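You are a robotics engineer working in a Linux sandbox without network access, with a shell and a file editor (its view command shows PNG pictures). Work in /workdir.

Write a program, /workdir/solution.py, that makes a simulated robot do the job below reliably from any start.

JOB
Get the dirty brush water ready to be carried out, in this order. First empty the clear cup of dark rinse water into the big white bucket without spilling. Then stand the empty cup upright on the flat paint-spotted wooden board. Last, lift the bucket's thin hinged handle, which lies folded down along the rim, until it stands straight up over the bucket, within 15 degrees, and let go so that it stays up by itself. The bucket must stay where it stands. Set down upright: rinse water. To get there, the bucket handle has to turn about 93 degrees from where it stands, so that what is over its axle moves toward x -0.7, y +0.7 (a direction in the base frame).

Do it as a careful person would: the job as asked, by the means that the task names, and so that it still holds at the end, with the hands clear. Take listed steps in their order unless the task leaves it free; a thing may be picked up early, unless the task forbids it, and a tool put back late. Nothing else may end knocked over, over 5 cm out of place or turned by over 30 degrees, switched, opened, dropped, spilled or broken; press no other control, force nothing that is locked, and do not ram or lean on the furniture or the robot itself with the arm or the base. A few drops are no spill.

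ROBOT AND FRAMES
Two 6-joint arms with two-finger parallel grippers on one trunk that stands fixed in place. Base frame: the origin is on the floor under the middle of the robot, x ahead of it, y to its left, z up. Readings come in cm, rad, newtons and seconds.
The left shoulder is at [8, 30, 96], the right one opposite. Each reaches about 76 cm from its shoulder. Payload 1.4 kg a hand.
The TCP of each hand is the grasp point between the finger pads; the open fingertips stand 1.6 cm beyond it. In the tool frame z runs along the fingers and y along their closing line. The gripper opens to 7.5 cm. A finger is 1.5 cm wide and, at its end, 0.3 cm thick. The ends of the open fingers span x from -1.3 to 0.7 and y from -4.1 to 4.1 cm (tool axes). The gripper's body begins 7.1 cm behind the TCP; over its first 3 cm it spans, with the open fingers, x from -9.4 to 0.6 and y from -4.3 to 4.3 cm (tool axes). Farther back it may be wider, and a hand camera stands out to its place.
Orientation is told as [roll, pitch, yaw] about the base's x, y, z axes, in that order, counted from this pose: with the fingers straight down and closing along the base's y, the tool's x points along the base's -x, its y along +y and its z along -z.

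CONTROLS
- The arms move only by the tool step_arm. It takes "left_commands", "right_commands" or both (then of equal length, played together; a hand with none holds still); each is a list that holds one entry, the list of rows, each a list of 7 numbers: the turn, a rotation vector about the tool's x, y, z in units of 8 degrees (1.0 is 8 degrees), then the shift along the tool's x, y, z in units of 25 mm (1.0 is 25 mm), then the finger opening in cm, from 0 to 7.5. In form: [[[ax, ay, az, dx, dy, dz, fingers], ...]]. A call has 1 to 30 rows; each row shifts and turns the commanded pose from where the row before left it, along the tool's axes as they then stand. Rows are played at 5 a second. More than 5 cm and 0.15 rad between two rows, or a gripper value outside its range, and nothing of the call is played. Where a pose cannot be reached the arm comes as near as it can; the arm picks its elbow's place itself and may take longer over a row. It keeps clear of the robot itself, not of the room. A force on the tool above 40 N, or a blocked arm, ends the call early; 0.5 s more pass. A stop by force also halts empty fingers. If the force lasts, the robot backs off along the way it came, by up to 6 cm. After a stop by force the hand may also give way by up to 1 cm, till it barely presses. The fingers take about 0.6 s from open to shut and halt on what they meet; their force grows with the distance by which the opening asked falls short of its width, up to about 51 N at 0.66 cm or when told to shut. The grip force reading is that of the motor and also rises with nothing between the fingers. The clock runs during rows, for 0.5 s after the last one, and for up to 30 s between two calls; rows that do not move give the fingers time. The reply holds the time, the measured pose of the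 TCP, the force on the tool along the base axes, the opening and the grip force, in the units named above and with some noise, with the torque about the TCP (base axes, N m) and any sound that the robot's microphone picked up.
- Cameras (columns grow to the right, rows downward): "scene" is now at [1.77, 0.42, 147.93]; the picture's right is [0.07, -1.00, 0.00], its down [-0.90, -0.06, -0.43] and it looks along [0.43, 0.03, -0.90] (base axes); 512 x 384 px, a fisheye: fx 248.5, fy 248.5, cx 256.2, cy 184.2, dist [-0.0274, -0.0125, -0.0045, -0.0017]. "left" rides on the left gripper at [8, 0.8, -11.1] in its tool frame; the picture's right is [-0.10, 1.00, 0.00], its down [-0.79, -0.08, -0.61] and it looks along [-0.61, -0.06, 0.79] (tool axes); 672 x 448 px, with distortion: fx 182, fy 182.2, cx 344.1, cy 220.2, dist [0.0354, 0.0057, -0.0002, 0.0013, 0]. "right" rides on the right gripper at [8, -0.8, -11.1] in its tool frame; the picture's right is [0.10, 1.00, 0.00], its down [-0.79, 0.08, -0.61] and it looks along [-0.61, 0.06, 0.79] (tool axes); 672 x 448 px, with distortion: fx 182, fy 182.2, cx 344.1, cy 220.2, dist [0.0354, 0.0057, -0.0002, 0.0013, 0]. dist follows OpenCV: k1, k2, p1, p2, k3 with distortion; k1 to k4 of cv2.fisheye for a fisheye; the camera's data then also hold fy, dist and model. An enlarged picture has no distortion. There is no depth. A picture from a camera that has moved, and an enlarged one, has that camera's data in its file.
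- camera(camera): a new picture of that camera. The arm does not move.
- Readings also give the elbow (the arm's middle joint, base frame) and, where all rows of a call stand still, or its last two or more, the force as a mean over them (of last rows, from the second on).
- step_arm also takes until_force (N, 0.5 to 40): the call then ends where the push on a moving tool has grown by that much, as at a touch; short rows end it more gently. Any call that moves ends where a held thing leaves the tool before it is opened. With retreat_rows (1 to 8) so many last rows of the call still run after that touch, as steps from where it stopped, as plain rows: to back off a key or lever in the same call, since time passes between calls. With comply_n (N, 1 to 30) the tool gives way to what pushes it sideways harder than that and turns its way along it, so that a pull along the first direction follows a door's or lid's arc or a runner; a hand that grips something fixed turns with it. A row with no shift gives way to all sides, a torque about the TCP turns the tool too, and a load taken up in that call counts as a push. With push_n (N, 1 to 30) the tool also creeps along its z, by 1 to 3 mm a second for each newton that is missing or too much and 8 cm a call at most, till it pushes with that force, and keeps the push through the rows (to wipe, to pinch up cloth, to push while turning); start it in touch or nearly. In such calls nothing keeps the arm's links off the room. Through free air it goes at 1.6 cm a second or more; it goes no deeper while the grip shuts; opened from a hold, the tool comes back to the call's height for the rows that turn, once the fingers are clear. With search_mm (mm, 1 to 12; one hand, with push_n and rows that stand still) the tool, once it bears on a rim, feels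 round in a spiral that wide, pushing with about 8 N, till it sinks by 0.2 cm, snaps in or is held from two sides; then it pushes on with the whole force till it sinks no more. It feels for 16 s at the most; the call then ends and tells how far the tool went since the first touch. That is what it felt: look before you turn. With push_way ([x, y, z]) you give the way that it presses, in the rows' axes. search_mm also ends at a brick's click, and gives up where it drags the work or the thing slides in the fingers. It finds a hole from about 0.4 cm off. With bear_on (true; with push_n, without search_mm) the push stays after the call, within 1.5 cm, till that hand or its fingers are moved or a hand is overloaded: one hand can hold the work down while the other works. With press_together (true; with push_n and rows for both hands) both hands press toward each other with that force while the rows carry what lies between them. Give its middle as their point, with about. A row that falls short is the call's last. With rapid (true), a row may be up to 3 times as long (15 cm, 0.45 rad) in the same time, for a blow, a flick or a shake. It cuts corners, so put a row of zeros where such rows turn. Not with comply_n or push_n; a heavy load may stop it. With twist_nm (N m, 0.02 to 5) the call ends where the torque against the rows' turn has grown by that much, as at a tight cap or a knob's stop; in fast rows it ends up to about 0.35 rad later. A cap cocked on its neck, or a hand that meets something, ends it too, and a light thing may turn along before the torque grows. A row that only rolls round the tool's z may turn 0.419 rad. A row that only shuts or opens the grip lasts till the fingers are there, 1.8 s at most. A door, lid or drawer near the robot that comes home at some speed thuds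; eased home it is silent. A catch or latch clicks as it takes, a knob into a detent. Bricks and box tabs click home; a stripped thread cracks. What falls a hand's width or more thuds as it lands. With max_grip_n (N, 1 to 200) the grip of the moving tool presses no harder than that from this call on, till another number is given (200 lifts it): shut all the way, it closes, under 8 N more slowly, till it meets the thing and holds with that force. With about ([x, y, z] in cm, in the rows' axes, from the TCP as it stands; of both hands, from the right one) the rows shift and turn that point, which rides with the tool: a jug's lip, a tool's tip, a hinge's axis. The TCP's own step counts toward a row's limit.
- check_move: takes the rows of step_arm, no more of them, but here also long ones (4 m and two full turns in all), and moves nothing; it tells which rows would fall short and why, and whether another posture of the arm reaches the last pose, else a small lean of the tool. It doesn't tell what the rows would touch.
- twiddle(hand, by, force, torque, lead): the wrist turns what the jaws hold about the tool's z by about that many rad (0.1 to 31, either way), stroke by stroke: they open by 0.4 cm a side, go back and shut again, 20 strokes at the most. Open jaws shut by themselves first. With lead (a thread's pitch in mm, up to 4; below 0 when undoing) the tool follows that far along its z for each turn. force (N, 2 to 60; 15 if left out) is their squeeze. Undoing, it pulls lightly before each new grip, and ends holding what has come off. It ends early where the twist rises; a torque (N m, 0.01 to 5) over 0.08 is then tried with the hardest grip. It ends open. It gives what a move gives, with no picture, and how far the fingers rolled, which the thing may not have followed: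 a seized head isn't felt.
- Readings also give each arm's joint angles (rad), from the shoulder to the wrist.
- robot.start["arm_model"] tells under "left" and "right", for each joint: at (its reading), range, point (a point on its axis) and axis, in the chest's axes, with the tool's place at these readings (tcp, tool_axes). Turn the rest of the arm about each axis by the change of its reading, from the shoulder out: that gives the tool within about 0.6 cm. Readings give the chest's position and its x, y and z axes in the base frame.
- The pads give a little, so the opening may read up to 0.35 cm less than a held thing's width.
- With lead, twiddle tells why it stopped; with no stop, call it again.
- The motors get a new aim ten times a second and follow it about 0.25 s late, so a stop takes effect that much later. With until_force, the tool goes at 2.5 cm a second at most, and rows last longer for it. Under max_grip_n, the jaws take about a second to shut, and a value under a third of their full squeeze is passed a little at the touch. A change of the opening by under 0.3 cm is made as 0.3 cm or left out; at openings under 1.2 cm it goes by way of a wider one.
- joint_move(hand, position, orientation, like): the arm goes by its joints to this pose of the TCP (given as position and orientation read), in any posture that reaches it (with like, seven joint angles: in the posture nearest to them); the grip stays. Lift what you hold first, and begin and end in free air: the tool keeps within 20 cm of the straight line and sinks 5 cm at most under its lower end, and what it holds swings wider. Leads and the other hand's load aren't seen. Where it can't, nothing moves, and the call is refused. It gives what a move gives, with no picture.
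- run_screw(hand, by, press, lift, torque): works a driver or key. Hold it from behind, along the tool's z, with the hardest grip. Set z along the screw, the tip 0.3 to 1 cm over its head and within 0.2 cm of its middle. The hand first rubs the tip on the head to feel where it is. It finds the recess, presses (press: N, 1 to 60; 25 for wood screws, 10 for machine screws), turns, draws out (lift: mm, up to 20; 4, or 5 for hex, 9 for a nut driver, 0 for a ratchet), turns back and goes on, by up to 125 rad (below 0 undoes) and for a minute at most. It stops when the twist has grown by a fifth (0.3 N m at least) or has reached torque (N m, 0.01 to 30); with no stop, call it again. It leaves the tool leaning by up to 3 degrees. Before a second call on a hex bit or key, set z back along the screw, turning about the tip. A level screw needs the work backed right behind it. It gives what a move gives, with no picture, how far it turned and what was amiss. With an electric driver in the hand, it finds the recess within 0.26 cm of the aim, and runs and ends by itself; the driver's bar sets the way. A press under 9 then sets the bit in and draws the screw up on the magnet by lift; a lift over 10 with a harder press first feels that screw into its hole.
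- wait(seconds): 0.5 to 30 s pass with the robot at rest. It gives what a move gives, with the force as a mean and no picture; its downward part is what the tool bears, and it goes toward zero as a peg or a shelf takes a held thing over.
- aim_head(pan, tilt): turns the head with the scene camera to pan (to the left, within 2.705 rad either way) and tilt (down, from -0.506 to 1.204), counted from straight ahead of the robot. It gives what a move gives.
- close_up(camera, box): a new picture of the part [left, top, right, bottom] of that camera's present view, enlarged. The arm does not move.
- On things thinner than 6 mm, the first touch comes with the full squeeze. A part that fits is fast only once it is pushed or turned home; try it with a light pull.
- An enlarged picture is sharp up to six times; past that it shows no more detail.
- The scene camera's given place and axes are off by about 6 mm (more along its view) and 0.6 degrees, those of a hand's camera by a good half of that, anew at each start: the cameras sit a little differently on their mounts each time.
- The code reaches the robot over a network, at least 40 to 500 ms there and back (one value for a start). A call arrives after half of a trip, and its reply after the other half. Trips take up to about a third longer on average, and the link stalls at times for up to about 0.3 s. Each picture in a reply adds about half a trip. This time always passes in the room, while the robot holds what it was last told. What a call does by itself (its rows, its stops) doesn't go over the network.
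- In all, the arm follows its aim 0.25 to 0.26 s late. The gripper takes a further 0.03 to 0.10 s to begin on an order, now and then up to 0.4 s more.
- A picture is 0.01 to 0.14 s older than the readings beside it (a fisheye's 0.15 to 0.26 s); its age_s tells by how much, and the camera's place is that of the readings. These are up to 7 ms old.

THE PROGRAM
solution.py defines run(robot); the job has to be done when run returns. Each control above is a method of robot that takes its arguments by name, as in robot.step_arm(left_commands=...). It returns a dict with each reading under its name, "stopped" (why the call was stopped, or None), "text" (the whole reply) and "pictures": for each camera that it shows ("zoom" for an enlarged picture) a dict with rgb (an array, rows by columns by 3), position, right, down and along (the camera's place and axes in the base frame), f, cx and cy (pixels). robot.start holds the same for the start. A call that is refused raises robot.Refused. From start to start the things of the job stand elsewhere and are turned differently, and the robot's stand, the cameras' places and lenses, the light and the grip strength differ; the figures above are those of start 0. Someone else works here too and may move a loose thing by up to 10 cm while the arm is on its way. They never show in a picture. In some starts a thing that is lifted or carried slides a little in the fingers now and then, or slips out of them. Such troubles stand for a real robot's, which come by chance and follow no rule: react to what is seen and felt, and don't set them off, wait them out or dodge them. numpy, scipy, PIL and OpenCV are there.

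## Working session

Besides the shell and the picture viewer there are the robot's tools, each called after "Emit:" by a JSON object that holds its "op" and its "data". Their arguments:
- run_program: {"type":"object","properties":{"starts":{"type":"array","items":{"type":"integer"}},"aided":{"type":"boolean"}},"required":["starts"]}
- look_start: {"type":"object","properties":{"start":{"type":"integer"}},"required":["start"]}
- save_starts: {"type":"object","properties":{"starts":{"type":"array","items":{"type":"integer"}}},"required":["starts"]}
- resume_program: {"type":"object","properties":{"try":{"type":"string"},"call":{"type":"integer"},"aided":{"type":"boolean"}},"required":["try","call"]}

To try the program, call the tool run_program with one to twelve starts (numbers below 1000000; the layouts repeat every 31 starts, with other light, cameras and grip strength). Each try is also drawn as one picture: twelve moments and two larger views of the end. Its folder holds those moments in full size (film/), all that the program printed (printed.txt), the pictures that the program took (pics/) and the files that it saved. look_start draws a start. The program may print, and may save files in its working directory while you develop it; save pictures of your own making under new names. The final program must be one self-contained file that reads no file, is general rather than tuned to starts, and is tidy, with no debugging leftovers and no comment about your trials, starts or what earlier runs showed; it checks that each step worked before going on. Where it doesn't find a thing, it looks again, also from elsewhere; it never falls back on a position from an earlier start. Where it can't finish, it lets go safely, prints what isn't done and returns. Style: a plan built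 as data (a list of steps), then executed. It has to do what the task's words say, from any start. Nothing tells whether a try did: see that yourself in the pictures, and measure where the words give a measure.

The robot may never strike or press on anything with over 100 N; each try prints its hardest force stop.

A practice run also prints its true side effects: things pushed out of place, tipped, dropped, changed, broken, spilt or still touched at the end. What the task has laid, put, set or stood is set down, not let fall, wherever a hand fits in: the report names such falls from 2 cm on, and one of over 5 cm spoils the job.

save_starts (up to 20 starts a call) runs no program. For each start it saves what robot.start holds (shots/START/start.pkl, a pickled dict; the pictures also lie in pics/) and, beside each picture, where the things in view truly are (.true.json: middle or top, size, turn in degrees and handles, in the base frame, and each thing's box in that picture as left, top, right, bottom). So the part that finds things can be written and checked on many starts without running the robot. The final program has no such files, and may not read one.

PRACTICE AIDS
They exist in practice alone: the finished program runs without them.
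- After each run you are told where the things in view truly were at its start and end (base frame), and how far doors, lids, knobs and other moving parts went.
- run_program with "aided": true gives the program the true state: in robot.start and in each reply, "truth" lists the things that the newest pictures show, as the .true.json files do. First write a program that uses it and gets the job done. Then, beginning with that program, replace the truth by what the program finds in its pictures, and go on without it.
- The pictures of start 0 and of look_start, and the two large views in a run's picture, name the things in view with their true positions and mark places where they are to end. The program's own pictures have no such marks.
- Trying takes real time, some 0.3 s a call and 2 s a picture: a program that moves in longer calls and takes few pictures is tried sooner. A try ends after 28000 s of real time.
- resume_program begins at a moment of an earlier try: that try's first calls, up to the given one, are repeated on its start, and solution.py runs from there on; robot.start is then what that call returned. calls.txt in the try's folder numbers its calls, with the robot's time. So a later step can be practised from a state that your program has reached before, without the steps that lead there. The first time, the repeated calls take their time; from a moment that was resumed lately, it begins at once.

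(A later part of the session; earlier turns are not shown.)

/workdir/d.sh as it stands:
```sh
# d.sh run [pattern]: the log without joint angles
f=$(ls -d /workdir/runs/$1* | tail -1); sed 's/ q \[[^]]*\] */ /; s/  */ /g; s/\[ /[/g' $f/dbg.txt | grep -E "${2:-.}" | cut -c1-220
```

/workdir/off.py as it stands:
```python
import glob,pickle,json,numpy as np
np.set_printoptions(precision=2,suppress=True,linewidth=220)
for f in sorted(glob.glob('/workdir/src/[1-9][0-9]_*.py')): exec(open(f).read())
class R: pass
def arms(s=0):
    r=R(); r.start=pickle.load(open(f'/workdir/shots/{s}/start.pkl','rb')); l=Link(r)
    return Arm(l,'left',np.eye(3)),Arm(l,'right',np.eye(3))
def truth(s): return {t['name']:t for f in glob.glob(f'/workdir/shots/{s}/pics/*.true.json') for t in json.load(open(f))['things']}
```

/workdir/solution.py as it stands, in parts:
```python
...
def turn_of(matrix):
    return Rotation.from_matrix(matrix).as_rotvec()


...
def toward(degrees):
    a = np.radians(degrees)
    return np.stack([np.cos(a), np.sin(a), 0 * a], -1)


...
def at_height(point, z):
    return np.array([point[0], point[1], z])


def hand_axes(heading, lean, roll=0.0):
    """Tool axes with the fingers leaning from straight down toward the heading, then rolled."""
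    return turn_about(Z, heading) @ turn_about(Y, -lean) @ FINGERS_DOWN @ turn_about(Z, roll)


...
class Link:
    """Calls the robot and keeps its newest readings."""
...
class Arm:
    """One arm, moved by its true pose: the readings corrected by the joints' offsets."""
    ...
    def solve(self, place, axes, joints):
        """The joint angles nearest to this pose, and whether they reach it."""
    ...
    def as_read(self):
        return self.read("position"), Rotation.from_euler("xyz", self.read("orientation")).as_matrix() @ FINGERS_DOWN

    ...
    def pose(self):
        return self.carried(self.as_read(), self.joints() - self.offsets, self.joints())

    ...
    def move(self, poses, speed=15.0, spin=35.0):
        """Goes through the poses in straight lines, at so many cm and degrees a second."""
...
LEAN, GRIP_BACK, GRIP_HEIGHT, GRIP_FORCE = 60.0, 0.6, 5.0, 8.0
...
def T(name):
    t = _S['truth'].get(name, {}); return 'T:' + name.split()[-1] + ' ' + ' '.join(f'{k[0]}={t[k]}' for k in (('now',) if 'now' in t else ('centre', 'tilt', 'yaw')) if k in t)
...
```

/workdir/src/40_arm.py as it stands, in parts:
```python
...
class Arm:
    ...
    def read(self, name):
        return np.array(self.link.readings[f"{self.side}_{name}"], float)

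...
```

```bash
cd /workdir && cat src/50_job.py
```

```text
# ---------------------------------------------------------------- the job

LEAN, GRIP_BACK, GRIP_HEIGHT, GRIP_FORCE = 60.0, 0.6, 5.0, 8.0
CARRY_HEIGHT = 111.5
WAY_TO_CUP = [(13.0, 19.0), (9.0, 12.0), (5.5, 5.8), (GRIP_BACK, GRIP_HEIGHT)]
WAY_WITH_CUP = [(7.0, 10.0), (GRIP_BACK, 8.0), (GRIP_BACK, GRIP_HEIGHT)]
HAND_CORNERS = np.vstack([lattice([0], (-4.1, 4.1), [1.6]), lattice((-9.4, 0.6), (-5.8, 5.8), (-7, -10)),
                          lattice((-13, 11), (-3.6, 3.6), (-13, -17, -21, -25))])


def beside_cup(foot, heading, back=GRIP_BACK, up=GRIP_HEIGHT):
    """The hand's pose so far behind and above a cup's foot; by default, the pose that grips the cup."""
    return foot + up * Z - back * toward(heading), hand_axes(heading, LEAN)


def at_handle(foot, angle, radius, up=0.0):
    """The pose with the fingers astride the handle's wire, their corners so far from the axle's middle."""
    axes = hand_axes(AXLE_HEADING - 15, 90, 90)
    place = radius * toward(AXLE_HEADING - 135) + up * Z - axes @ FINGER_CORNER
    return foot + (AXLE_HEIGHT - TABLE) * Z + swing(angle) @ place, swing(angle) @ axes


class Job:
    """The robot, what it knows of the things, and the actions that the plan is made of."""

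    def __init__(self, robot):
        self.link = Link(robot)
        self.head = Head(self.link)
        self.arms = {side: Arm(self.link, side, self.head.room) for side in ("right", "left")}
        self.bucket = self.board = None
        self.finger_radius = BUCKET_RIM + 0.25

    # ---- looking with the head

    def search(self, what, find, least_fit):
        """What find sees; if it isn't sure, the head turns and looks again."""
        for aim in (None, (0.3, 0.95), (-0.3, 0.95), (0.0, 0.85)):
            if aim:
                self.head.aim(*aim)
            found, fit = find()
            if fit > least_fit:
                return found
        raise Failed(f"{what} is not to be seen")

    def find_bucket(self):
        def find():
            middle = np.array([57, 0, TABLE])
            foot = see_bucket(self.head.look(middle + 12 * Z, 42), middle, 22)[0]
            return see_bucket(self.head.look(foot + 14 * Z, 22), foot, 3)
        return self.search("the bucket", find, 0.3)

    def table_view(self):
        return self.head.look(self.bucket + [-5, 10, 0], 40)

    def find_board(self):
        return self.search("the board", lambda: see_board(self.table_view(), self.bucket), 0.3)

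    def find_cup(self, height=TABLE):
        def find():
            found = []
            for side in (-32, 0, 32):
                middle = at_height(self.bucket + [-1, side, 0], height)
                foot = see_cup(self.head.look(middle + 7 * Z, 27), middle, (19, 19, 0))[0]
                found.append(see_cup(self.head.look(foot + 5 * Z, 12), foot, (2, 2, 0)))
            return max(found, key=lambda item: item[1])
        return self.search("the cup", find, 0.27)

    # ---- moving about

    def gap(self, place, axes):
        """How far a hand in this pose keeps from the bucket, with its spout and ears."""
        corners = place + HAND_CORNERS @ axes.T
        bulge = np.interp(corners[:, 2], [TABLE, BUCKET_TOP - 7, BUCKET_TOP - 1], [BUCKET_FOOT, 12.7, 15.5])
        return np.min(size((corners - self.bucket)[:, :2]) - bulge)

    def heading_for(self, arm, foot, way):
        """The best heading for the arm's way to a cup's place, and how awkward it is (infinite: none will do)."""
        choices = []
        for bend in range(-64, 65, 8):
            heading = heading_of(foot - arm.points[0]) + bend
            poses = [beside_cup(foot, heading, *stage) for stage in way]
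            gap = min(self.gap(*pose) for pose in poses)
            if gap > 0.3:
                choices.append((abs(bend) / 40 + max(0, 3 - gap), heading, poses))
        for cost, heading, poses in sorted(choices, key=lambda choice: choice[0]):
            if all(arm.reaches(*pose) for pose in poses):
                return heading, cost
        return None, np.inf

    def go_round(self, arm, goal, goal_axes, speed=18.0):
        """Takes the hand to the pose, passing the bucket on the robot's side."""
        place, axes = arm.pose()
        berth = min(24.0, *size((np.array([place, goal]) - self.bucket)[:, :2]))
        poses = []
        for share in np.linspace(0, 1, 2 + int(size(goal - place) / 7))[1:]:
            x, y, z = place + share * (goal - place) - self.bucket
            if abs(y) < berth:
                x = min(x, -np.sqrt(berth ** 2 - y ** 2))
            poses.append((self.bucket + [x, y, z], axes @ turn(share * turn_of(axes.T @ goal_axes))))
        arm.move(poses, speed)

    def rest(self, arm, height=102.0):
        return np.array([27, 45 * arm.outward, height]), hand_axes(25 * arm.outward, LEAN)

    def clear_view(self, arm):
        """Lifts the hand from where it starts and takes it aside."""
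        place, axes = arm.pose()
        arm.move([(at_height(place - 2 * X, max(place[2], TABLE + 21)), axes), self.rest(arm)], 20)

    def withdraw(self, arm):
        """Opens the hand, draws it back level and takes it aside."""
        if size((arm.pose()[0] - self.rest(arm)[0])[:2]) < 5:
            return
        if arm.opening < 4:
            arm.grip(7.5)
        place, axes = arm.pose()
        back = -toward(heading_of(axes[:, 2]))
        for distance in (8, 6, 0):
            clear = place + distance * back + 2.5 * Z
            poses = [(clear, axes), (at_height(clear, max(clear[2], TABLE + 17)), axes)]
            if all(arm.reaches(*pose) for pose in poses):
                arm.move(poses, 9)
                break
        self.go_round(arm, *self.rest(arm, max(102.0, arm.pose()[0][2])))

    def survey(self, _):
        self.bucket = self.find_bucket()
        self.board = self.find_board()

    # ---- the cup

    def holds_cup(self, arm):
        return arm.opening == 0 and 2 * CUP_FOOT < arm.read("opening") < 7.4

    def take_cup(self, arm):
        """Grips the cup from the side, making sure on the way that it is still there, and lifts it a little."""
        if self.holds_cup(arm):
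            return
        cup = self.find_cup()
        heading = self.heading_for(arm, cup, WAY_TO_CUP)[0]
        if heading is None:
            raise Failed(f"the {arm.side} hand can't get at the cup")
        frame, across = turn_about(Z, heading), toward(heading + 90)
        self.go_round(arm, *beside_cup(cup, heading, *WAY_TO_CUP[0]))
        arm.level()
        arm.look(arm.pose()[0], 7, fingers=(1.3, 1.3, 1.3))
        foot, fit = see_cup(arm.look(cup + 6 * Z, 11), cup, (3, 3, 2), frame)
        if fit < 0.22 or size(foot - cup) > 2.8:
            raise Failed("the cup isn't where it was")
        arm.agree(foot + CUP_HEIGHT * Z, cup + CUP_HEIGHT * Z)
        foot = see_cup(arm.look(cup + 6 * Z, 11), cup, (2, 2, 1.5), frame)[0]
        for stage in WAY_TO_CUP[1:-1]:
            arm.settle(*beside_cup(foot, heading, *stage), across)
            seen, fit = see_cup(arm.look(foot + 6 * Z, 9, fingers=(0.3, 0.3, 0)), foot, (0.5, 1.5, 0.5), frame)
            aside = (seen - foot) @ across
            if fit < 0.16 or abs(aside) > 0.9:
                raise Failed("the cup isn't where it was")
            foot = foot + aside * across
        arm.settle(*beside_cup(foot, heading), across)
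        arm.grip(0, max_grip_n=GRIP_FORCE)
        if self.holds_cup(arm):
            place, axes = arm.pose()
            arm.move([(place + 3.5 * Z - toward(heading), axes)], 4)
        if not self.holds_cup(arm):
            raise Failed("the cup isn't in the hand")

    def pour(self, arm):
        """Carries the cup over the rim and tips it sideways and a little forward, past the lower finger."""
        line = (self.bucket - arm.points[0])[:2]
        heading = heading_of(line)
        upright, way = hand_axes(heading - 25, LEAN), toward(heading - 90)

        def tipped(angle):
            tip = turn_about(toward(heading), angle)
            short = np.interp(angle, (0, 45), (8, np.clip(size(line) - 58, 1, 6)))
            lip = self.bucket - short * toward(heading) + np.interp(angle, (0, 45), (CUP_RIM, -1)) * way
            place = lip - tip @ ((CUP_HEIGHT - GRIP_HEIGHT) * Z + CUP_RIM * way)
            return at_height(place, CARRY_HEIGHT + np.interp(angle, (80, 110), (0, 2))), tip @ upright

        place, axes = arm.pose()
        if place[2] < CARRY_HEIGHT - 3:
            rise = self.bucket + 27 * toward(-117)
            arm.move([(at_height(rise, place[2] + 1), axes), (at_height(rise, CARRY_HEIGHT), upright)], 12)
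        arm.move([tipped(0)], 12)
        held(arm)
        arm.move([tipped(angle) for angle in range(10, 111, 10)], 8, 18)
        self.link("wait", seconds=2)
        arm.move([tipped(angle) for angle in range(96, -1, -24)], 12, 40)
        held(arm)

    def lower_cup(self, arm):
        """Lowers the cup in small steps till the hand sinks no further."""
        for _ in range(9):
            place, axes = arm.pose()
            arm.move([(place - 0.5 * Z, axes)], 3)
            if place[2] - arm.pose()[0][2] < 0.13:
                held(arm)
                return
        raise Failed("the cup met nothing to stand on")

    def hover(self, arm, foot):
        """Brings the held cup to a little above this place. Gives the hand's heading."""
        heading = self.heading_for(arm, foot, WAY_WITH_CUP)[0]
        if heading is None:
            raise Failed(f"the {arm.side} hand can't get to the cup's place")
        if arm.pose()[0][2] > BUCKET_TOP:
            place, axes = beside_cup(foot, heading, *WAY_WITH_CUP[0])
            arm.move([(at_height(place, CARRY_HEIGHT + 1), axes), (place, axes)])
        self.go_round(arm, *beside_cup(foot, heading, *WAY_WITH_CUP[1]), 10)
        held(arm)
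        return heading

    def pass_cup(self, arm):
        """Stands the cup on bare mat that both hands reach, as near to the board as may be."""
        places, room = see_free_mat(self.free_view, self.bucket)
        offset = places - self.bucket
        good = (room > 4) & (np.abs(size(offset) - 21.5) < 2.5) & (offset[:, 0] < -8)
        costs = np.maximum(0, 5.2 - room[good]) * 1.5 + size(places[good] - self.board) / 20
        best, least = None, np.inf
        for cost, place in sorted(zip(costs, places[good]), key=lambda pair: pair[0]):
            for hand in self.arms.values():
                if cost < least:
                    cost += self.heading_for(hand, place, WAY_WITH_CUP if hand is arm else WAY_TO_CUP)[1]
            if cost < least:
                best, least = place, cost
        if best is None:
            raise Failed("there is no free place that both hands reach")
        dbg('relay', best - self.bucket, least)
        arm.move([beside_cup(best, self.hover(arm, best), up=GRIP_HEIGHT + 1.2)], 5)
        self.lower_cup(arm)

    def put_on_board(self, arm):
        """Stands the cup on the middle of the board, following the board if it has been moved."""
        self.board = self.find_board()
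        for _ in range(3):
            aim, heading = self.board, self.hover(arm, self.board)
            self.board = self.find_board()
            if size(self.board - aim) < 1.2:
                break
        arm.move([beside_cup(aim, heading, up=GRIP_HEIGHT + 1.2)], 5)
        self.lower_cup(arm)

    def check_cup(self, _):
        self.board = self.find_board()
        if size(self.find_cup(BOARD_TOP) - self.board) > 2.4:
            raise Failed("the cup isn't on the middle of the board")

    # ---- the handle

    def handle_angle(self):
        angle, fit = see_handle(self.head.look(self.bucket + 29 * Z, 20), self.bucket)
        return angle if fit > 0.3 else FOLDED

    def lift_off_rim(self, arm):
        """Slips the lower finger's corner under the wire and closes the hand, which lifts the wire past the rim."""
        foot, out = self.bucket, toward(AXLE_HEADING - 135)
        place, axes = at_handle(foot, 0, BUCKET_RIM + 2, 2.1)
        arm.opening = 7.5
        arm.move([(place - 9 * axes[:, 2] - 3 * Z, axes), (place, axes)])
        foot, fit = see_rim(arm.look(foot + 24 * Z + 14 * out, 8, fingers=(0.4, 0.4, 0)), foot, 2.0, 1.2)
        for _ in range(4):
            arm.settle(*at_handle(foot, 0, self.finger_radius, 2.1), out, within=0.08)
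            foot, fit = see_rim(arm.look(foot + 24 * Z + 14 * out, 8, fingers=(0.3, 0.3, 0)), foot, 0.6, 0.6)
            miss = (arm.pose()[0] - at_handle(foot, 0, self.finger_radius)[0]) @ out
            dbg('radius', self.finger_radius + miss)
            if abs(miss) < 0.1:
                break
        arm.grip(1.0, max_grip_n=GRIP_FORCE)
        f2 = see_rim(arm.look(foot + 24 * Z + 14 * out, 8), foot, 0.3, 0.3)[0]
        dbg('shut', self.finger_radius + (arm.pose()[0] - at_handle(f2, 0, self.finger_radius)[0]) @ out, arm.read('opening'), T('bucket handle'), T('bucket'))
        if arm.read("opening") > 1.5:
            self.finger_radius += 0.15
            raise Failed("the finger caught under the rim")
        arm.move([at_handle(foot, 10, self.finger_radius, 2.1), at_handle(foot, 18, 13.6, 1.4), at_handle(foot, 35, 12.4)], 3, 15)
        return foot

    def raise_handle(self, arm):
        """Leads the handle upright with its wire loose between the fingers."""
        self.bucket = foot = self.find_bucket()
        angle = self.handle_angle()
        if angle < 30:
            foot, angle = self.lift_off_rim(arm), 35
        else:
            place, axes = at_handle(foot, angle, 12.4)
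            arm.opening = 4.0
            arm.move([(place - 10 * axes[:, 2], axes)])
            arm.move([(place, axes)], 6)
            arm.grip(1.0, max_grip_n=GRIP_FORCE)
        arm.move([at_handle(foot, a, 12.4) for a in np.linspace(angle, 90 + 2 * np.sign(90 - angle), 8)[1:]], 5, 20)
        arm.look(arm.pose()[0], 9); dbg('top', T('bucket handle'), T('bucket'))
        arm.grip(4.0)

    def check_handle(self, _):
        angle = self.handle_angle()
        if angle < 30:
            self.finger_radius -= 0.15
        if abs(angle - 90) > 8:
            raise Failed(f"the handle stands at {angle:.0f} degrees")


PLAN = [
    ("move the right hand out of the view", "right", [Job.clear_view]),
    ("move the left hand out of the view", "left", [Job.clear_view]),
    ("find the bucket and the board", "right", [Job.survey, lambda j, a: setattr(j, 'free_view', j.table_view())]),
    ("empty the cup into the bucket", "right", [Job.take_cup, Job.pour]),
    ("pass the cup to the left hand", "right", [Job.take_cup, Job.pass_cup, Job.withdraw]),
    ("stand the cup on the board", "left", [Job.take_cup, Job.put_on_board, Job.withdraw, Job.check_cup]),
    ("raise the bucket's handle", "right", [Job.raise_handle, Job.withdraw, Job.check_handle]),
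]
ATTEMPTS = 3


def run(robot):
    job = Job(robot)
    for number, (name, side, actions) in enumerate(PLAN):
        arm = job.arms[side]
        for _ in range(ATTEMPTS):
            try:
                for action in actions:
                    dbg('==', action.__name__, side)
                    action(job, arm)
                break
            except (Failed, robot.Refused) as trouble:
                print(f"{name}: {trouble}"); dbg('FAILED', trouble)
                if not job.holds_cup(arm):
                    job.withdraw(arm)
        else:
            print("Not done:", "; ".join(step[0] for step in PLAN[number:]))
            return
```

View /workdir/start0/pics/000_scene.png

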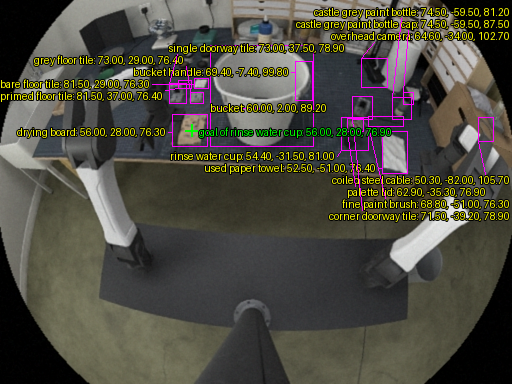

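```bash
cd /workdir && ls runs/014_start0 runs/014_start0/film runs/014_start0/pics | head -80; sh d.sh 014_start0 | grep -vE 'mount' | head -120
```

```text
runs/014_start0:
calls.txt
dbg.txt
film
film.png
pics
printed.txt
seen.pkl
solution.py
texts.txt

runs/014_start0/film:
00_0s.png
01_2s.png
02_9s.png
03_9s.png
04_14s.png
05_20s.png
06_26s.png
07_32s.png
08_39s.png
09_39s.png
10_47s.png
11_51s.png

runs/014_start0/pics:
000_left.json
000_left.png
000_right.json
000_right.png
000_scene.json
000_scene.png
003_scene.json
003_scene.png
007_zoom.json
007_zoom.png
008_zoom.json
008_zoom.png
009_zoom.json
009_zoom.png
010_zoom.json
010_zoom.png
011_zoom.json
011_zoom.png
012_zoom.json
012_zoom.png
013_zoom.json
013_zoom.png
014_zoom.json
014_zoom.png
015_zoom.json
015_zoom.png
016_zoom.json
016_zoom.png
019_right.json
019_right.png
020_right.json
020_right.png
021_zoom.json
021_zoom.png
022_zoom.json
022_zoom.png
023_zoom.json
023_zoom.png
025_zoom.json
025_zoom.png
028_zoom.json
028_zoom.png
037_zoom.json
037_zoom.png
044_zoom.json
044_zoom.png
[3 2s] == clear_view right
[4 6s] r 13 p [26.99, -45.03, 102.1] F [0.9, 0.9, 3.3] g 7.49 0.0 
[4 6s] == clear_view left
[5 9s] l 13 p [26.99, 44.9, 101.97] F [3.1, -0.7, 3.3] g 7.49 0.0 
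[5 9s] == survey right
[6 9s] see_bucket [59.79 2.42 76. ] 0.65 T:bucket c=[60.0, 2.0, 89.2] t=0 y=45.0
[7 9s] see_bucket [60.04 2.39 76. ] 0.53 T:bucket c=[60.0, 2.0, 89.2] t=0 y=45.0
[8 9s] see_board [56.29 28.64 76.6 ] 0.92 T:board c=[56.0, 28.0, 76.3] t=0 y=0.0
[8 9s] == <lambda> right
[9 9s] == take_cup right
[10 9s] see_cup [54.74 -31.27 76. ] 0.48 T:cup c=[54.4, -31.5, 81.0] t=0 y=-99.0
[11 9s] see_cup [54.69 -31.29 76. ] 0.47 T:cup c=[54.4, -31.5, 81.0] t=0 y=-99.0
[12 9s] see_cup [59.07 10.32 76. ] 0.18 T:cup c=[54.4, -31.5, 81.0] t=0 y=-99.0
[13 9s] see_cup [59.08 10.33 76. ] 0.16 T:cup c=[54.4, -31.5, 81.0] t=0 y=-99.0
[14 9s] see_cup [51.77 25.8 76. ] 0.17 T:cup c=[54.4, -31.5, 81.0] t=0 y=-99.0
[15 9s] see_cup [51.83 25.85 76. ] 0.14 T:cup c=[54.4, -31.5, 81.0] t=0 y=-99.0
[16 14s] r 8 p [41.17, -30.85, 94.94] F [-5.3, -1.0, -1.9] g 7.49 0.0 
[17 14s] offsets right [-0.07 -0.14 -0.14 -2.7 0.41 2.04]
[20 14s] see_cup [55.85 -31.57 76.2 ] 0.51 T:cup c=[54.4, -31.5, 81.0] t=0 y=-99.0
[20 14s] agree [-1.17 0.29 -0.2 ] [0.12 -1.2 0.61 -2.08 0.41 2.09]
[21 14s] see_cup [55.28 -31.38 75.99] 0.5 T:cup c=[54.4, -31.5, 81.0] t=0 y=-99.0
[22 18s] r 7 p [45.91, -31.34, 87.14] F [-0.7, 0.2, 2.6] g 7.49 0.1 
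[23 18s] see_cup [55.35 -31.49 76.22] 0.39 T:cup c=[54.4, -31.5, 81.0] t=0 y=-99.0
[24 20s] r 6 p [49.56, -31.43, 80.79] F [-2.6, -0.2, 2.5] g 7.49 0.0 
[25 20s] see_cup [55.16 -31.4 76.34] 0.34 T:cup c=[54.4, -31.5, 81.0] t=0 y=-99.0
[26 22s] r 4 p [54.46, -31.44, 80.12] F [-3.5, -0.5, 2.6] g 7.49 0.0 
[27 23s] r 1 p [54.36, -31.48, 79.65] F [-1.6, -1.6, 2.6] g 7.49 0.1 
[28 24s] r 2 p [54.35, -31.48, 79.61] F [-2.9, -0.7, 1.7] g 6.59 8.2 
[29 26s] r 5 p [52.77, -31.57, 81.48] F [2.1, 0.7, -6.7] g 6.59 7.5 
[29 26s] == pour right
[30 30s] r 17 p [46.47, -21.79, 109.86] F [-3.3, -0.3, -6.2] g 6.59 7.5 
[31 32s] r 9 p [52.99, -1.92, 111.41] F [-8.6, -7.8, -9.7] g 6.59 7.8 
[32 32s] see_cup [54.13 -1.43 108.08] 0.33 T:cup c=[53.0, -1.3, 112.4] t=2 y=-91.0
[32 32s] held [0.39 0.2 0.38] 6.59 [53.09 -1.66 112.7 ]
[33 39s] r 30 p [53.7, 4.47, 111.97] F [3.1, 2.2, 0.8] g 6.55 6.8 
[34 40s] r 3 p [54.19, 3.81, 112.98] F [0.9, 0.9, 0.7] g 6.55 6.8 
[36 47s] r 16 p [53.19, -2.1, 109.89] F [6.4, 4.3, 4.4] g 6.55 6.6 
[37 47s] see_cup [53.64 -2.11 106.69] 0.26 T:cup c=[53.3, -1.5, 110.9] t=1 y=-92.0
[37 47s] held [-0.21 -0.37 0.53] 6.55 [53.32 -1.82 111.17]
[37 47s] == take_cup right
[37 47s] == pass_cup right
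[37 47s] relay [-12. 15. 0.] 1.7
[38 49s] r 17 p [44.07, 10.66, 111.37] F [2.3, 2.2, -0.2] g 6.55 6.7 
[38 49s] TEXT right hand out of reach, approached as far as the arm can: row 6 (row 6: the arm can't take that pose from this posture; short by 1.1 cm and 0.0 rad)
[38 49s] FAILED the right arm stopped: out of reach
[38 49s] == take_cup right
[38 49s] == pass_cup right
[38 49s] relay [-12. 15. 0.] 1.7
[39 50s] r 12 p [43.9, 10.86, 111.44] F [-1.6, -2.5, -1.4] g 6.55 6.4 
[39 50s] TEXT right hand out of reach, approached as far as the arm can: row 1 (row 1: the arm can't take that pose from this posture; short by 1.7 cm and 0.017 rad)
[39 50s] FAILED the right arm stopped: out of reach
[39 50s] == take_cup right
[39 50s] == pass_cup right
[39 50s] relay [-12. 15. 0.] 1.7
[40 51s] r 11 p [43.73, 11.02, 111.36] F [-1.2, -2.5, -1.2] g 6.55 7.0 
[40 51s] TEXT right hand out of reach, approached as far as the arm can: row 1 (row 1: the arm can't take that pose from this posture; short by 3.1 cm and 0.017 rad)
[40 51s] FAILED the right arm stopped: out of reach
```

```bash
cd /workdir && for r in 014_start8 014_start17 014_start13; do echo "== $r"; grep -vE 'mount|see_cup|offsets' runs/$r/dbg.txt | sed 's/  */ /g' | cut -c1-260 | tail -32; done
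```

```text
== 014_start8
[22 19s] r 6 p [46.18, -25.52, 88.2] F [-4.3, -1.3, 1.5] g 7.49 0.0 q [ 0.11 0.09 2.53 -0.54 1.57 0.04] 
[24 22s] r 6 p [49.85, -25.02, 82.24] F [-2.7, -0.6, 1.7] g 7.49 0.1 q [ 0.11 0.44 2.44 -0.8 1.58 0.05] 
[25 23s] r 1 p [49.94, -25.04, 82.0] F [-2.7, -1.5, 3.0] g 7.49 0.1 q [ 0.11 0.45 2.44 -0.82 1.58 0.05] 
[27 24s] r 4 p [54.64, -24.52, 81.27] F [-3.9, -1.4, 1.6] g 7.49 0.0 q [ 0.11 0.58 2.24 -0.75 1.58 0.05] 
[28 26s] r 2 p [54.7, -24.5, 81.26] F [-1.7, -0.5, 2.2] g 6.79 5.7 q [ 0.11 0.58 2.23 -0.74 1.58 0.05] 
[29 28s] r 5 p [53.16, -24.71, 83.15] F [4.8, 0.0, -3.9] g 6.79 5.7 q [ 0.11 0.47 2.26 -0.6 1.58 0.05] 
[29 28s] == pour right
[30 32s] r 19 p [36.55, -21.97, 111.26] F [-1.9, 0.1, -5.9] g 6.79 5.5 q [ 0.29 -0.52 2.01 0.6 1.66 0.1 ] 
[31 35s] r 9 p [43.04, -2.48, 112.16] F [-3.2, -5.6, -6.6] g 6.79 5.5 q [0.78 0.1 1.48 0.59 2.07 0.35] 
[32 35s] held [ 0.19 0.24 -0.18] 6.79 [ 42.85 -3.02 112.08]
[33 42s] r 30 p [46.2, 6.31, 113.6] F [7.6, 4.3, 2.3] g 6.76 5.3 q [0.47 0.35 1.51 0.09 0.86 1.67] 
[34 43s] r 4 p [46.62, 5.23, 115.14] F [1.9, 0.6, 2.5] g 6.76 5.0 q [ 0.43 0.35 1.62 -0.19 0.74 1.96] 
[36 50s] r 15 p [43.35, -2.45, 110.99] F [4.7, 5.3, 5.0] g 6.76 5.0 q [0.77 0.12 1.48 0.6 2.06 0.38] 
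[37 50s] held [ 0.67 0.1 -0.13] 6.76 [ 43.15 -3. 110.91]
[37 50s] == take_cup right
[37 50s] == pass_cup right
[37 50s] relay [-12. -17. 0.] 3.19
[38 54s] r 16 p [30.98, -15.75, 89.41] F [0.9, 1.1, 3.3] g 6.76 4.6 q [ 0.76 -0.45 2.88 -0.29 2.09 0.37] 
[38 54s] TEXT right hand out of reach, approached as far as the arm can: row 16 (row 16: the arm would meet the robot's body; short by 2.9 cm and 0.0 rad)
[38 54s] FAILED the right arm stopped: out of reach
[38 54s] == take_cup right
[38 54s] == pass_cup right
[38 54s] relay [-12. -17. 0.] 3.19
[39 56s] r 6 p [30.97, -15.81, 89.38] F [-1.7, 0.1, 2.6] g 6.76 5.3 q [ 0.76 -0.45 2.88 -0.29 2.09 0.37] 
[39 56s] TEXT right hand out of reach, approached as far as the arm can: row 1 (row 1: the arm would meet the robot's body; short by 1.3 cm and 0.0 rad)
[39 56s] FAILED the right arm stopped: out of reach
[39 56s] == take_cup right
[39 56s] == pass_cup right
[39 56s] relay [-12. -17. 0.] 3.19
[40 58s] r 6 p [30.96, -15.82, 89.37] F [-1.6, 0.1, 2.3] g 6.76 4.7 q [ 0.76 -0.45 2.88 -0.29 2.09 0.37] 
[40 58s] TEXT right hand out of reach, approached as far as the arm can: row 1 (row 1: the arm would meet the robot's body; short by 1.4 cm and 0.0 rad)
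[40 58s] FAILED the right arm stopped: out of reach
== 014_start17
 File "solution.py", line 660, in withdraw
 self.go_round(arm, *self.rest(arm, max(102.0, arm.pose()[0][2])))
 ~~~~~~~~~~~~~^^^^^^^^^^^^^^^^^^^^^^^^^^^^^^^^^^^^^^^^^^^^^^^^^^^^
 File "solution.py", line 636, in go_round
 arm.move(poses, speed)
 ~~~~~~~~^^^^^^^^^^^^^^
 File "solution.py", line 481, in move
 self.play(rows)
 ~~~~~~~~~^^^^^^
 File "solution.py", line 465, in play
 raise Failed(f"the {self.side} arm stopped: {reply['stopped'] or 'out of reach'}")
<run_path>.Failed: the right arm stopped: out of reach

During handling of the above exception, another exception occurred:

Traceback (most recent call last):
 File "solution.py", line 916, in run
 try: _run(robot)
 ~~~~^^^^^^^
 File "solution.py", line 862, in run
 job.withdraw(arm)
 ~~~~~~~~~~~~^^^^^
 File "solution.py", line 658, in withdraw
 arm.move(poses, 9)
 ~~~~~~~~^^^^^^^^^^
 File "solution.py", line 481, in move
 self.play(rows)
 ~~~~~~~~~^^^^^^
 File "solution.py", line 465, in play
 raise Failed(f"the {self.side} arm stopped: {reply['stopped'] or 'out of reach'}")
<run_path>.Failed: the right arm stopped: out of reach

== 014_start13
[49 72s] r 10 p [40.17, 5.72, 91.03] F [0.5, -1.9, -3.0] g 7.47 0.0 q [0.98 0.42 1.87 0.02 2.24 0.53] 
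[50 76s] r 16 p [26.3, -44.64, 101.41] F [-0.3, 1.2, -4.1] g 7.47 0.0 q [-0.82 -0.84 2.49 0.49 1.24 -0.13] 
[50 76s] == take_cup left
[57 81s] l 10 p [37.34, 13.96, 94.71] F [-2.4, 3.0, 1.9] g 7.5 0.0 q [ 0.47 -0.32 2.56 -0.14 1.58 0. ] 
[61 81s] agree [-0.5 0.34 0.18] [ 0.01 -0.8 0.07 -0.77 0.8 -3.52]
[63 86s] l 7 p [41.01, 11.25, 87.48] F [-3.9, 3.3, 2.3] g 7.5 0.1 q [ 0.48 0.09 2.54 -0.52 1.56 0.05] 
[65 89s] l 6 p [44.01, 9.66, 81.03] F [-2.3, 0.4, 2.6] g 7.5 0.1 q [ 0.48 0.45 2.46 -0.79 1.56 0.06] 
[66 90s] l 1 p [44.17, 9.65, 81.03] F [-0.2, 0.0, 1.9] g 7.5 0.1 q [ 0.48 0.45 2.46 -0.79 1.56 0.06] 
[68 92s] l 4 p [48.59, 7.68, 80.44] F [-3.6, 0.6, 1.1] g 7.5 0.0 q [ 0.47 0.59 2.26 -0.74 1.55 0.07] 
[69 93s] l 1 p [48.5, 7.75, 80.11] F [-1.8, -0.5, 1.9] g 7.5 0.0 q [ 0.47 0.59 2.26 -0.74 1.55 0.07] 
[70 94s] l 2 p [48.5, 7.76, 80.09] F [-2.2, 0.4, 1.6] g 6.69 5.0 q [ 0.47 0.59 2.26 -0.74 1.55 0.07] 
[71 96s] l 5 p [47.66, 8.34, 82.95] F [-0.8, -0.3, -1.6] g 6.69 4.7 q [ 0.47 0.47 2.29 -0.64 1.55 0.06] 
[71 96s] == put_on_board left
[72 96s] see_board [58.13 19.61 76.6 ] 0.02 T:board c=[56.0, 18.0, 76.3] t=0 y=0.0
[76 99s] see_board [58.63 19.11 76.6 ] 0.01 T:board c=[56.0, 18.0, 76.3] t=0 y=0.0
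[80 103s] see_board [59.88 19.36 76.6 ] 0.03 T:board c=[56.0, 18.0, 76.3] t=0 y=0.0
[84 107s] see_board [58.13 19.61 76.6 ] 0.03 T:board c=[56.0, 18.0, 76.3] t=0 y=0.0
[84 107s] FAILED the board is not to be seen
[84 107s] == take_cup left
[84 107s] == put_on_board left
[85 107s] see_board [58.13 19.61 76.6 ] 0.03 T:board c=[56.0, 18.0, 76.3] t=0 y=0.0
[89 111s] see_board [58.63 19.36 76.6 ] 0.01 T:board c=[56.0, 18.0, 76.3] t=0 y=0.0
[93 115s] see_board [59.88 19.36 76.6 ] 0.03 T:board c=[56.0, 18.0, 76.3] t=0 y=0.0
[97 118s] see_board [58.13 19.61 76.6 ] 0.03 T:board c=[56.0, 18.0, 76.3] t=0 y=0.0
[97 118s] FAILED the board is not to be seen
[97 118s] == take_cup left
[97 118s] == put_on_board left
[98 118s] see_board [58.13 19.61 76.6 ] 0.03 T:board c=[56.0, 18.0, 76.3] t=0 y=0.0
[102 123s] see_board [58.38 19.36 76.6 ] 0.01 T:board c=[56.0, 18.0, 76.3] t=0 y=0.0
[106 126s] see_board [59.88 19.36 76.6 ] 0.03 T:board c=[56.0, 18.0, 76.3] t=0 y=0.0
[110 130s] see_board [59.38 18.61 76.6 ] 0.03 T:board c=[56.0, 18.0, 76.3] t=0 y=0.0
[110 130s] FAILED the board is not to be seen
```

```bash
cd /workdir && python3 -c "
exec(open('off.py').read())
l,r=arms()
print(r.points, r.hinges, r.range, r.zero, r.tool)
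for s in range(31):
    t=truth(s); b=np.array(t['bucket']['centre']); print(s,b[:2], (np.array(t['drying board']['centre'])-b)[:2], t['drying board']['yaw'], (np.array(t['rinse water cup']['centre'])-b)[:2])
"
```

```text
[[  6.   -29.98  91.9 ]
 [  7.57 -31.22  95.99]
 [ 17.3  -38.89 119.3 ]
 [ 36.41 -53.96 112.66]
 [ 39.58 -56.47 105.31]
 [ 36.49 -54.08 101.73]] [[ 0.    0.    1.  ]
 [ 0.62  0.79  0.  ]
 [ 0.62  0.79  0.  ]
 [ 0.62  0.79  0.  ]
 [-0.79  0.62 -0.01]
 [ 0.   -0.02 -1.  ]] [[-2.58  3.02]
 [-1.54  2.06]
 [ 0.03  3.05]
 [-1.54  1.54]
 [ 0.03  3.11]
 [-2.06  2.06]] [-0.67  0.49  1.59  1.05  1.58 -0.66] (array([ 32.13, -54.28,  88.62]), array([[-1.  ,  0.  ,  0.  ],
       [ 0.  ,  1.  , -0.02],
       [-0.  , -0.02, -1.  ]]))
0 [60.  2.] [-4. 26.] 0.0 [ -5.6 -33.5]
1 [55.  2.] [-4. 26.] 0.0 [ -9.9 -35. ]
2 [55. -3.] [-4. 26.] 0.0 [ -2.8 -26.2]
3 [55. -3.] [-4. 26.] 0.0 [-10.3 -30.8]
4 [60. -3.] [-4. 26.] 0.0 [-12.2 -25.9]
5 [55. -3.] [-4. 26.] 0.0 [  6.2 -27. ]
6 [60. -3.] [-4. 26.] 0.0 [-13.9 -31.3]
7 [60. -3.] [-4. 26.] 0.0 [-12.3 -29.8]
8 [50.  2.] [-4. 26.] 0.0 [  5.  -26.7]
9 [55. -3.] [-4. 26.] 0.0 [-10. -35.]
10 [60. -3.] [-4. 26.] 0.0 [ -9.4 -31.5]
11 [55. -3.] [-4.5 27. ] -176.0 [ -8.6 -32. ]
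12 [50.  2.] [-4. 26.] 0.0 [ -5.3 -31.3]
13 [60. -8.] [-4. 26.] 0.0 [  4.7 -26.3]
14 [60. -8.] [-4. 26.] 0.0 [ -7.7 -29.3]
15 [55.  2.] [-4. 26.] 0.0 [ -3.8 -27.5]
16 [55.  2.] [-4. 26.] 0.0 [ -8.8 -33.9]
17 [50. -3.] [-3.3 26.6] -179.0 [ -7.6 -37.2]
18 [55. -3.] [-3.5 26.8] -178.0 [ -6.8 -37.1]
19 [60. -3.] [-4. 26.] 0.0 [  3.7 -26.7]
20 [55. -3.] [-4. 26.] 0.0 [ -7.2 -34.1]
21 [55.  2.] [-4. 26.] 0.0 [ -6.9 -29.6]
22 [55. -3.] [-4. 26.] 0.0 [ -8.9 -34.9]
23 [55.  2.] [-4. 26.] 0.0 [ -8. -37.]
24 [55. -3.] [-4. 26.] 0.0 [  0.3 -28. ]
25 [55. -3.] [-4. 26.] 0.0 [ -6.2 -32. ]
26 [50. -3.] [-4. 26.] 0.0 [  1.6 -27.3]
27 [60.  2.] [-4. 26.] 0.0 [-13.8 -28.4]
28 [50. -3.] [-4. 26.] 0.0 [ -8.5 -32.3]
29 [55. -3.] [-4. 26.] 0.0 [ -9.4 -32.6]
30 [55. -3.] [-4. 26.] 0.0 [ -7.2 -27.6]
```

```bash
cd /workdir && grep -vE 'mount|see_cup|offsets' runs/014_start17/dbg.txt | sed 's/  */ /g' | cut -c1-260 | grep -E '^\[' | tail -42
```

```text
[4 6s] == clear_view left
[5 10s] l 13 p [26.9, 44.98, 102.15] F [2.5, -0.2, 2.8] g 7.5 0.1 q [-0.78 -0.82 2.46 0.48 1.28 -0.18] 
[5 10s] == survey right
[6 10s] see_bucket [50.29 -2.84 76. ] 0.71 T:bucket c=[50.0, -3.0, 89.2] t=0 y=45.0
[7 10s] see_bucket [50.11 -2.86 76. ] 0.6 T:bucket c=[50.0, -3.0, 89.2] t=0 y=45.0
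[8 10s] see_board [47.11 23.89 76.6 ] 0.92 T:board c=[46.7, 23.6, 76.3] t=0 y=-179.0
[8 10s] == <lambda> right
[9 10s] == take_cup right
[16 15s] r 4 p [30.21, -36.48, 94.98] F [1.0, -1.6, 2.9] g 7.5 0.1 q [-0.26 -0.9 2.77 0.22 1.58 0.01] 
[20 15s] agree [-0.56 0.46 0.07] [ 0.24 -0.74 -0.11 0.04 1.27 -1.64]
[22 19s] r 7 p [34.18, -37.6, 87.56] F [-1.1, 1.6, -1.6] g 7.5 0.1 q [-0.28 -0.39 2.93 -0.43 1.54 0.02] 
[24 22s] r 6 p [37.14, -38.52, 81.08] F [-2.0, 2.4, 3.6] g 7.5 0.1 q [-0.29 0.22 2.91 -1.01 1.54 0.02] 
[26 23s] r 4 p [42.34, -40.16, 80.77] F [-2.8, 2.0, 3.0] g 7.5 0.0 q [-0.29 0.37 2.71 -0.99 1.54 0.02] 
[27 24s] r 1 p [42.22, -40.14, 80.46] F [0.1, 0.6, 1.4] g 7.5 0.0 q [-0.29 0.38 2.71 -0.99 1.54 0.02] 
[28 26s] r 2 p [42.24, -40.19, 80.44] F [0.1, -0.1, 3.0] g 6.73 5.0 q [-0.3 0.39 2.71 -1. 1.52 0.02] 
[29 28s] r 5 p [40.73, -39.71, 82.82] F [2.6, 0.0, -5.2] g 6.73 5.6 q [-0.3 0.18 2.73 -0.79 1.52 0.02] 
[29 28s] == pour right
[30 32s] r 18 p [37.05, -26.49, 110.55] F [-2.0, 0.5, -7.6] g 6.72 12.7 q [ 0.1 -0.52 2.01 0.62 1.55 0.01] 
[31 34s] r 9 p [43.32, -6.99, 111.03] F [-2.9, -5.5, -6.7] g 6.7 11.5 q [0.7 0.02 1.58 0.59 2.04 0.32] 
[32 34s] held [1.2 0.49 0. ] 6.7 [ 43.22 -7.42 111.72]
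[33 42s] r 30 p [47.16, 1.76, 113.55] F [4.1, 1.4, 2.4] g 6.68 10.1 q [0.38 0.28 1.6 0.09 0.83 1.65] 
[34 43s] r 4 p [47.52, 0.66, 114.88] F [-0.6, 0.7, 1.9] g 6.68 9.9 q [ 0.34 0.28 1.72 -0.21 0.73 1.93] 
[36 50s] r 17 p [43.52, -6.65, 110.28] F [4.8, 3.1, 3.9] g 6.68 10.8 q [0.69 0.04 1.57 0.59 2.03 0.36] 
[37 50s] held [1.05 0.15 0.12] 6.68 [ 43.43 -7.07 110.97]
[37 50s] == take_cup right
[37 50s] == pass_cup right
[37 50s] relay [-12. 16. 0.] 2.34
[38 55s] r 17 p [31.6, 10.98, 85.99] F [-2.0, 0.8, 1.5] g 6.68 10.3 q [ 1.19 0.48 2.04 -0.25 2.25 0.52] 
[39 56s] r 4 p [37.24, 12.66, 83.0] F [-3.5, -6.2, 2.4] g 6.68 10.5 q [ 1.08 0.67 1.87 -0.3 2.15 0.44] 
[40 56s] held [0.25 0.36 0.29] 6.68 [37.43 12.59 83.81]
[41 58s] r 2 p [37.73, 13.06, 82.34] F [-3.5, -4.1, 4.4] g 6.68 10.2 q [ 1.08 0.71 1.85 -0.34 2.17 0.43] 
[42 59s] r 1 p [37.94, 13.24, 82.3] F [-3.6, -5.3, 6.2] g 6.68 10.2 q [ 1.08 0.72 1.85 -0.36 2.18 0.42] 
[43 59s] held [0.78 0.38 0.04] 6.68 [38.12 13.18 83.13]
[43 59s] == withdraw right
[44 60s] r 2 p [37.67, 13.21, 81.24] F [-1.1, -1.5, 3.2] g 7.48 0.1 q [ 1.08 0.74 1.85 -0.36 2.16 0.42] 
[45 63s] r 9 p [32.11, 10.86, 90.66] F [0.7, -0.2, -2.0] g 7.48 0.0 q [ 1.18 0.39 1.93 -0.02 2.22 0.5 ] 
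[46 66s] r 18 p [28.59, -28.8, 99.24] F [1.6, 3.6, 2.7] g 7.48 0.0 q [ 0.29 -0.97 2.6 0.53 1.98 0.31] 
[46 66s] TEXT right hand out of reach, approached as far as the arm can: row 14 (row 14: the arm would meet the robot's body; short by 3.2 cm and 0.052 rad)
[46 66s] FAILED the right arm stopped: out of reach
[47 67s] r 6 p [28.59, -28.79, 99.2] F [1.2, 1.1, 1.3] g 7.48 0.0 q [ 0.29 -0.97 2.6 0.53 1.98 0.31] 
[47 67s] TEXT right hand out of reach, approached as far as the arm can: row 1 (row 1: the arm would meet the robot's body; short by 1.7 cm and 0.0 rad)
[47 67s] CRASH Traceback (most recent call last):
```

View /workdir/runs/014_start17/film.png

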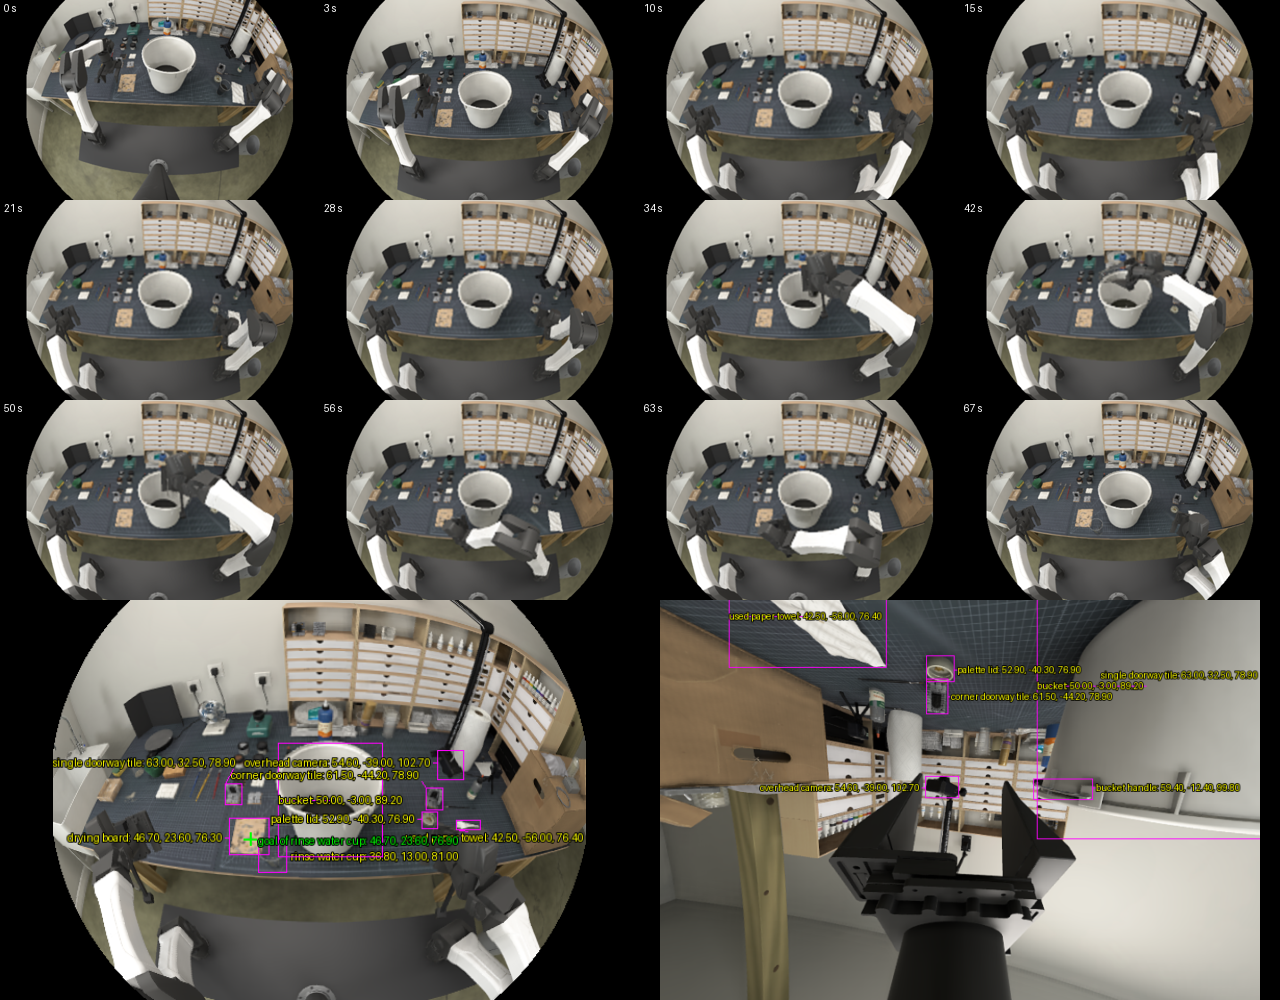

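```bash
cd /workdir && cat > src/exp.py <<'EOF'
import pickle
def run(robot):
    link=Link(robot); arm=Arm(link,'right',np.eye(3))
    p,a=arm.pose()
    arm.move([(at_height(p,100),a),(np.array([36,-45,104.]),hand_axes(-25,LEAN))],20)
    last=arm.as_read(); out=[]
    rng=np.random.default_rng(0)
    for i in range(900):
        az=rng.uniform(-40,75); r=rng.uniform(18,40) if az<45 or i%2 else rng.uniform(35,60); z=rng.uniform(80,114); bend=rng.uniform(-50,30)
        place=at_height(arm.points[0]+r*toward(az),z); axes=hand_axes(az+bend,LEAN)
        q,ok=arm.solve(place,axes,np.array([np.radians(az),0.4,2.2,-0.6,np.pi/2,0]))
        if not ok: continue
        mid=(at_height(arm.points[0]+42*toward(az),102),hand_axes(az,LEAN))
        rows=[]; l=last
        for step in (mid,(place,axes)):
            rows.append([float(v) for v in [*np.degrees(turn_of(l[1].T@step[1]))/8,*(step[0]-l[0])@l[1]/2.5,7.5]]); l=step
        try: t=robot.check_move(right_commands=[rows])['text']
        except robot.Refused as e: t='REF '+str(e)
        out.append((az,r,z,bend,q,t))
    pickle.dump(out,open('chk.pkl','wb'))
EOF
cat src/[1-9][0-9]_*.py src/exp.py > solution.py
```

```text
(no output)
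```

Emit:
{"op": "run_program", "data": {"starts": [0], "aided": true}}

```text
start 0: the program ran to its end; ended at 104 s after 848 calls; force stops 0; side effects: none; picture: runs/015_start0/film.png
truly, at the start (base frame, cm): rinse water cup middle [54.4, -31.5, 81.0], turned -99.0 degrees; bucket middle [60.0, 2.0, 89.2], turned 45.0 degrees; drying board middle [56.0, 28.0, 76.3], turned 0.0 degrees; bucket handle middle [69.4, -7.4, 99.8], turned to 93.0 degrees (shut 93.0, open -93.0); used paper towel middle [52.5, -51.0, 76.4], its own corners [[61.8, -47.1, 76.9], [45.2, -44.5, 76.0], [43.3, -55.1, 76.4], [59.8, -57.6, 76.3]], 100% lying open; grey floor tile middle [73.0, 29.0, 76.4], turned -85.0 degrees; single doorway tile middle [73.0, 37.5, 78.9], turned -90.0 degrees; coiled steel cable middle [50.3, -82.0, 105.7]; palette lid middle [62.9, -35.3, 76.9], turned -90.0 degrees; fine paint brush middle [68.8, -51.0, 76.3], turned 86.0 degrees; overhead camera middle [64.6, -34.0, 102.7], turned to -35.0 degrees (shut -35.0, open 35.0); castle grey paint bottle cap middle [74.5, -59.5, 87.5], turned -150.0 degrees; bare floor tile middle [81.5, 29.0, 76.3], turned -93.0 degrees; castle grey paint bottle middle [74.5, -59.5, 81.2], turned -150.0 degrees; corner doorway tile middle [71.5, -39.2, 78.9], turned 160.0 degrees; primed floor tile middle [81.5, 37.0, 76.4], turned -89.0 degrees
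truly, at the end (base frame, cm): rinse water cup middle [54.4, -31.5, 81.0], turned -99.0 degrees; bucket middle [60.0, 2.0, 89.2], turned 45.0 degrees; drying board middle [56.0, 28.0, 76.3], turned 0.0 degrees; bucket handle middle [69.4, -7.4, 99.8], turned to 93.0 degrees (shut 93.0, open -93.0); overhead camera middle [64.6, -34.0, 102.7], turned to -35.0 degrees (shut -35.0, open 35.0); used paper towel middle [52.5, -51.0, 76.4], its own corners [[61.8, -47.1, 76.9], [45.2, -44.5, 76.0], [43.3, -55.1, 76.4], [59.8, -57.6, 76.3]], 100% lying open; grey floor tile middle [73.0, 29.0, 76.4], turned -85.0 degrees; single doorway tile middle [73.0, 37.5, 78.9], turned -90.0 degrees; coiled steel cable middle [50.3, -82.0, 105.7]; palette lid middle [62.9, -35.3, 76.9], turned -90.0 degrees; bare floor tile middle [81.5, 29.0, 76.3], turned -93.0 degrees; primed floor tile middle [81.5, 37.0, 76.4], turned -89.0 degrees; fine paint brush middle [68.8, -51.0, 76.3], turned 86.0 degrees
truly, parts that move: bucket handle turns from 93 (shut) to -93 (open) degrees: 93 at the start, 93 to 93 on the way, 93 at the end; overhead camera turns from -35 (shut) to 35 (open) degrees: -35 at the start, -35 to -35 on the way, -35 at the end
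```

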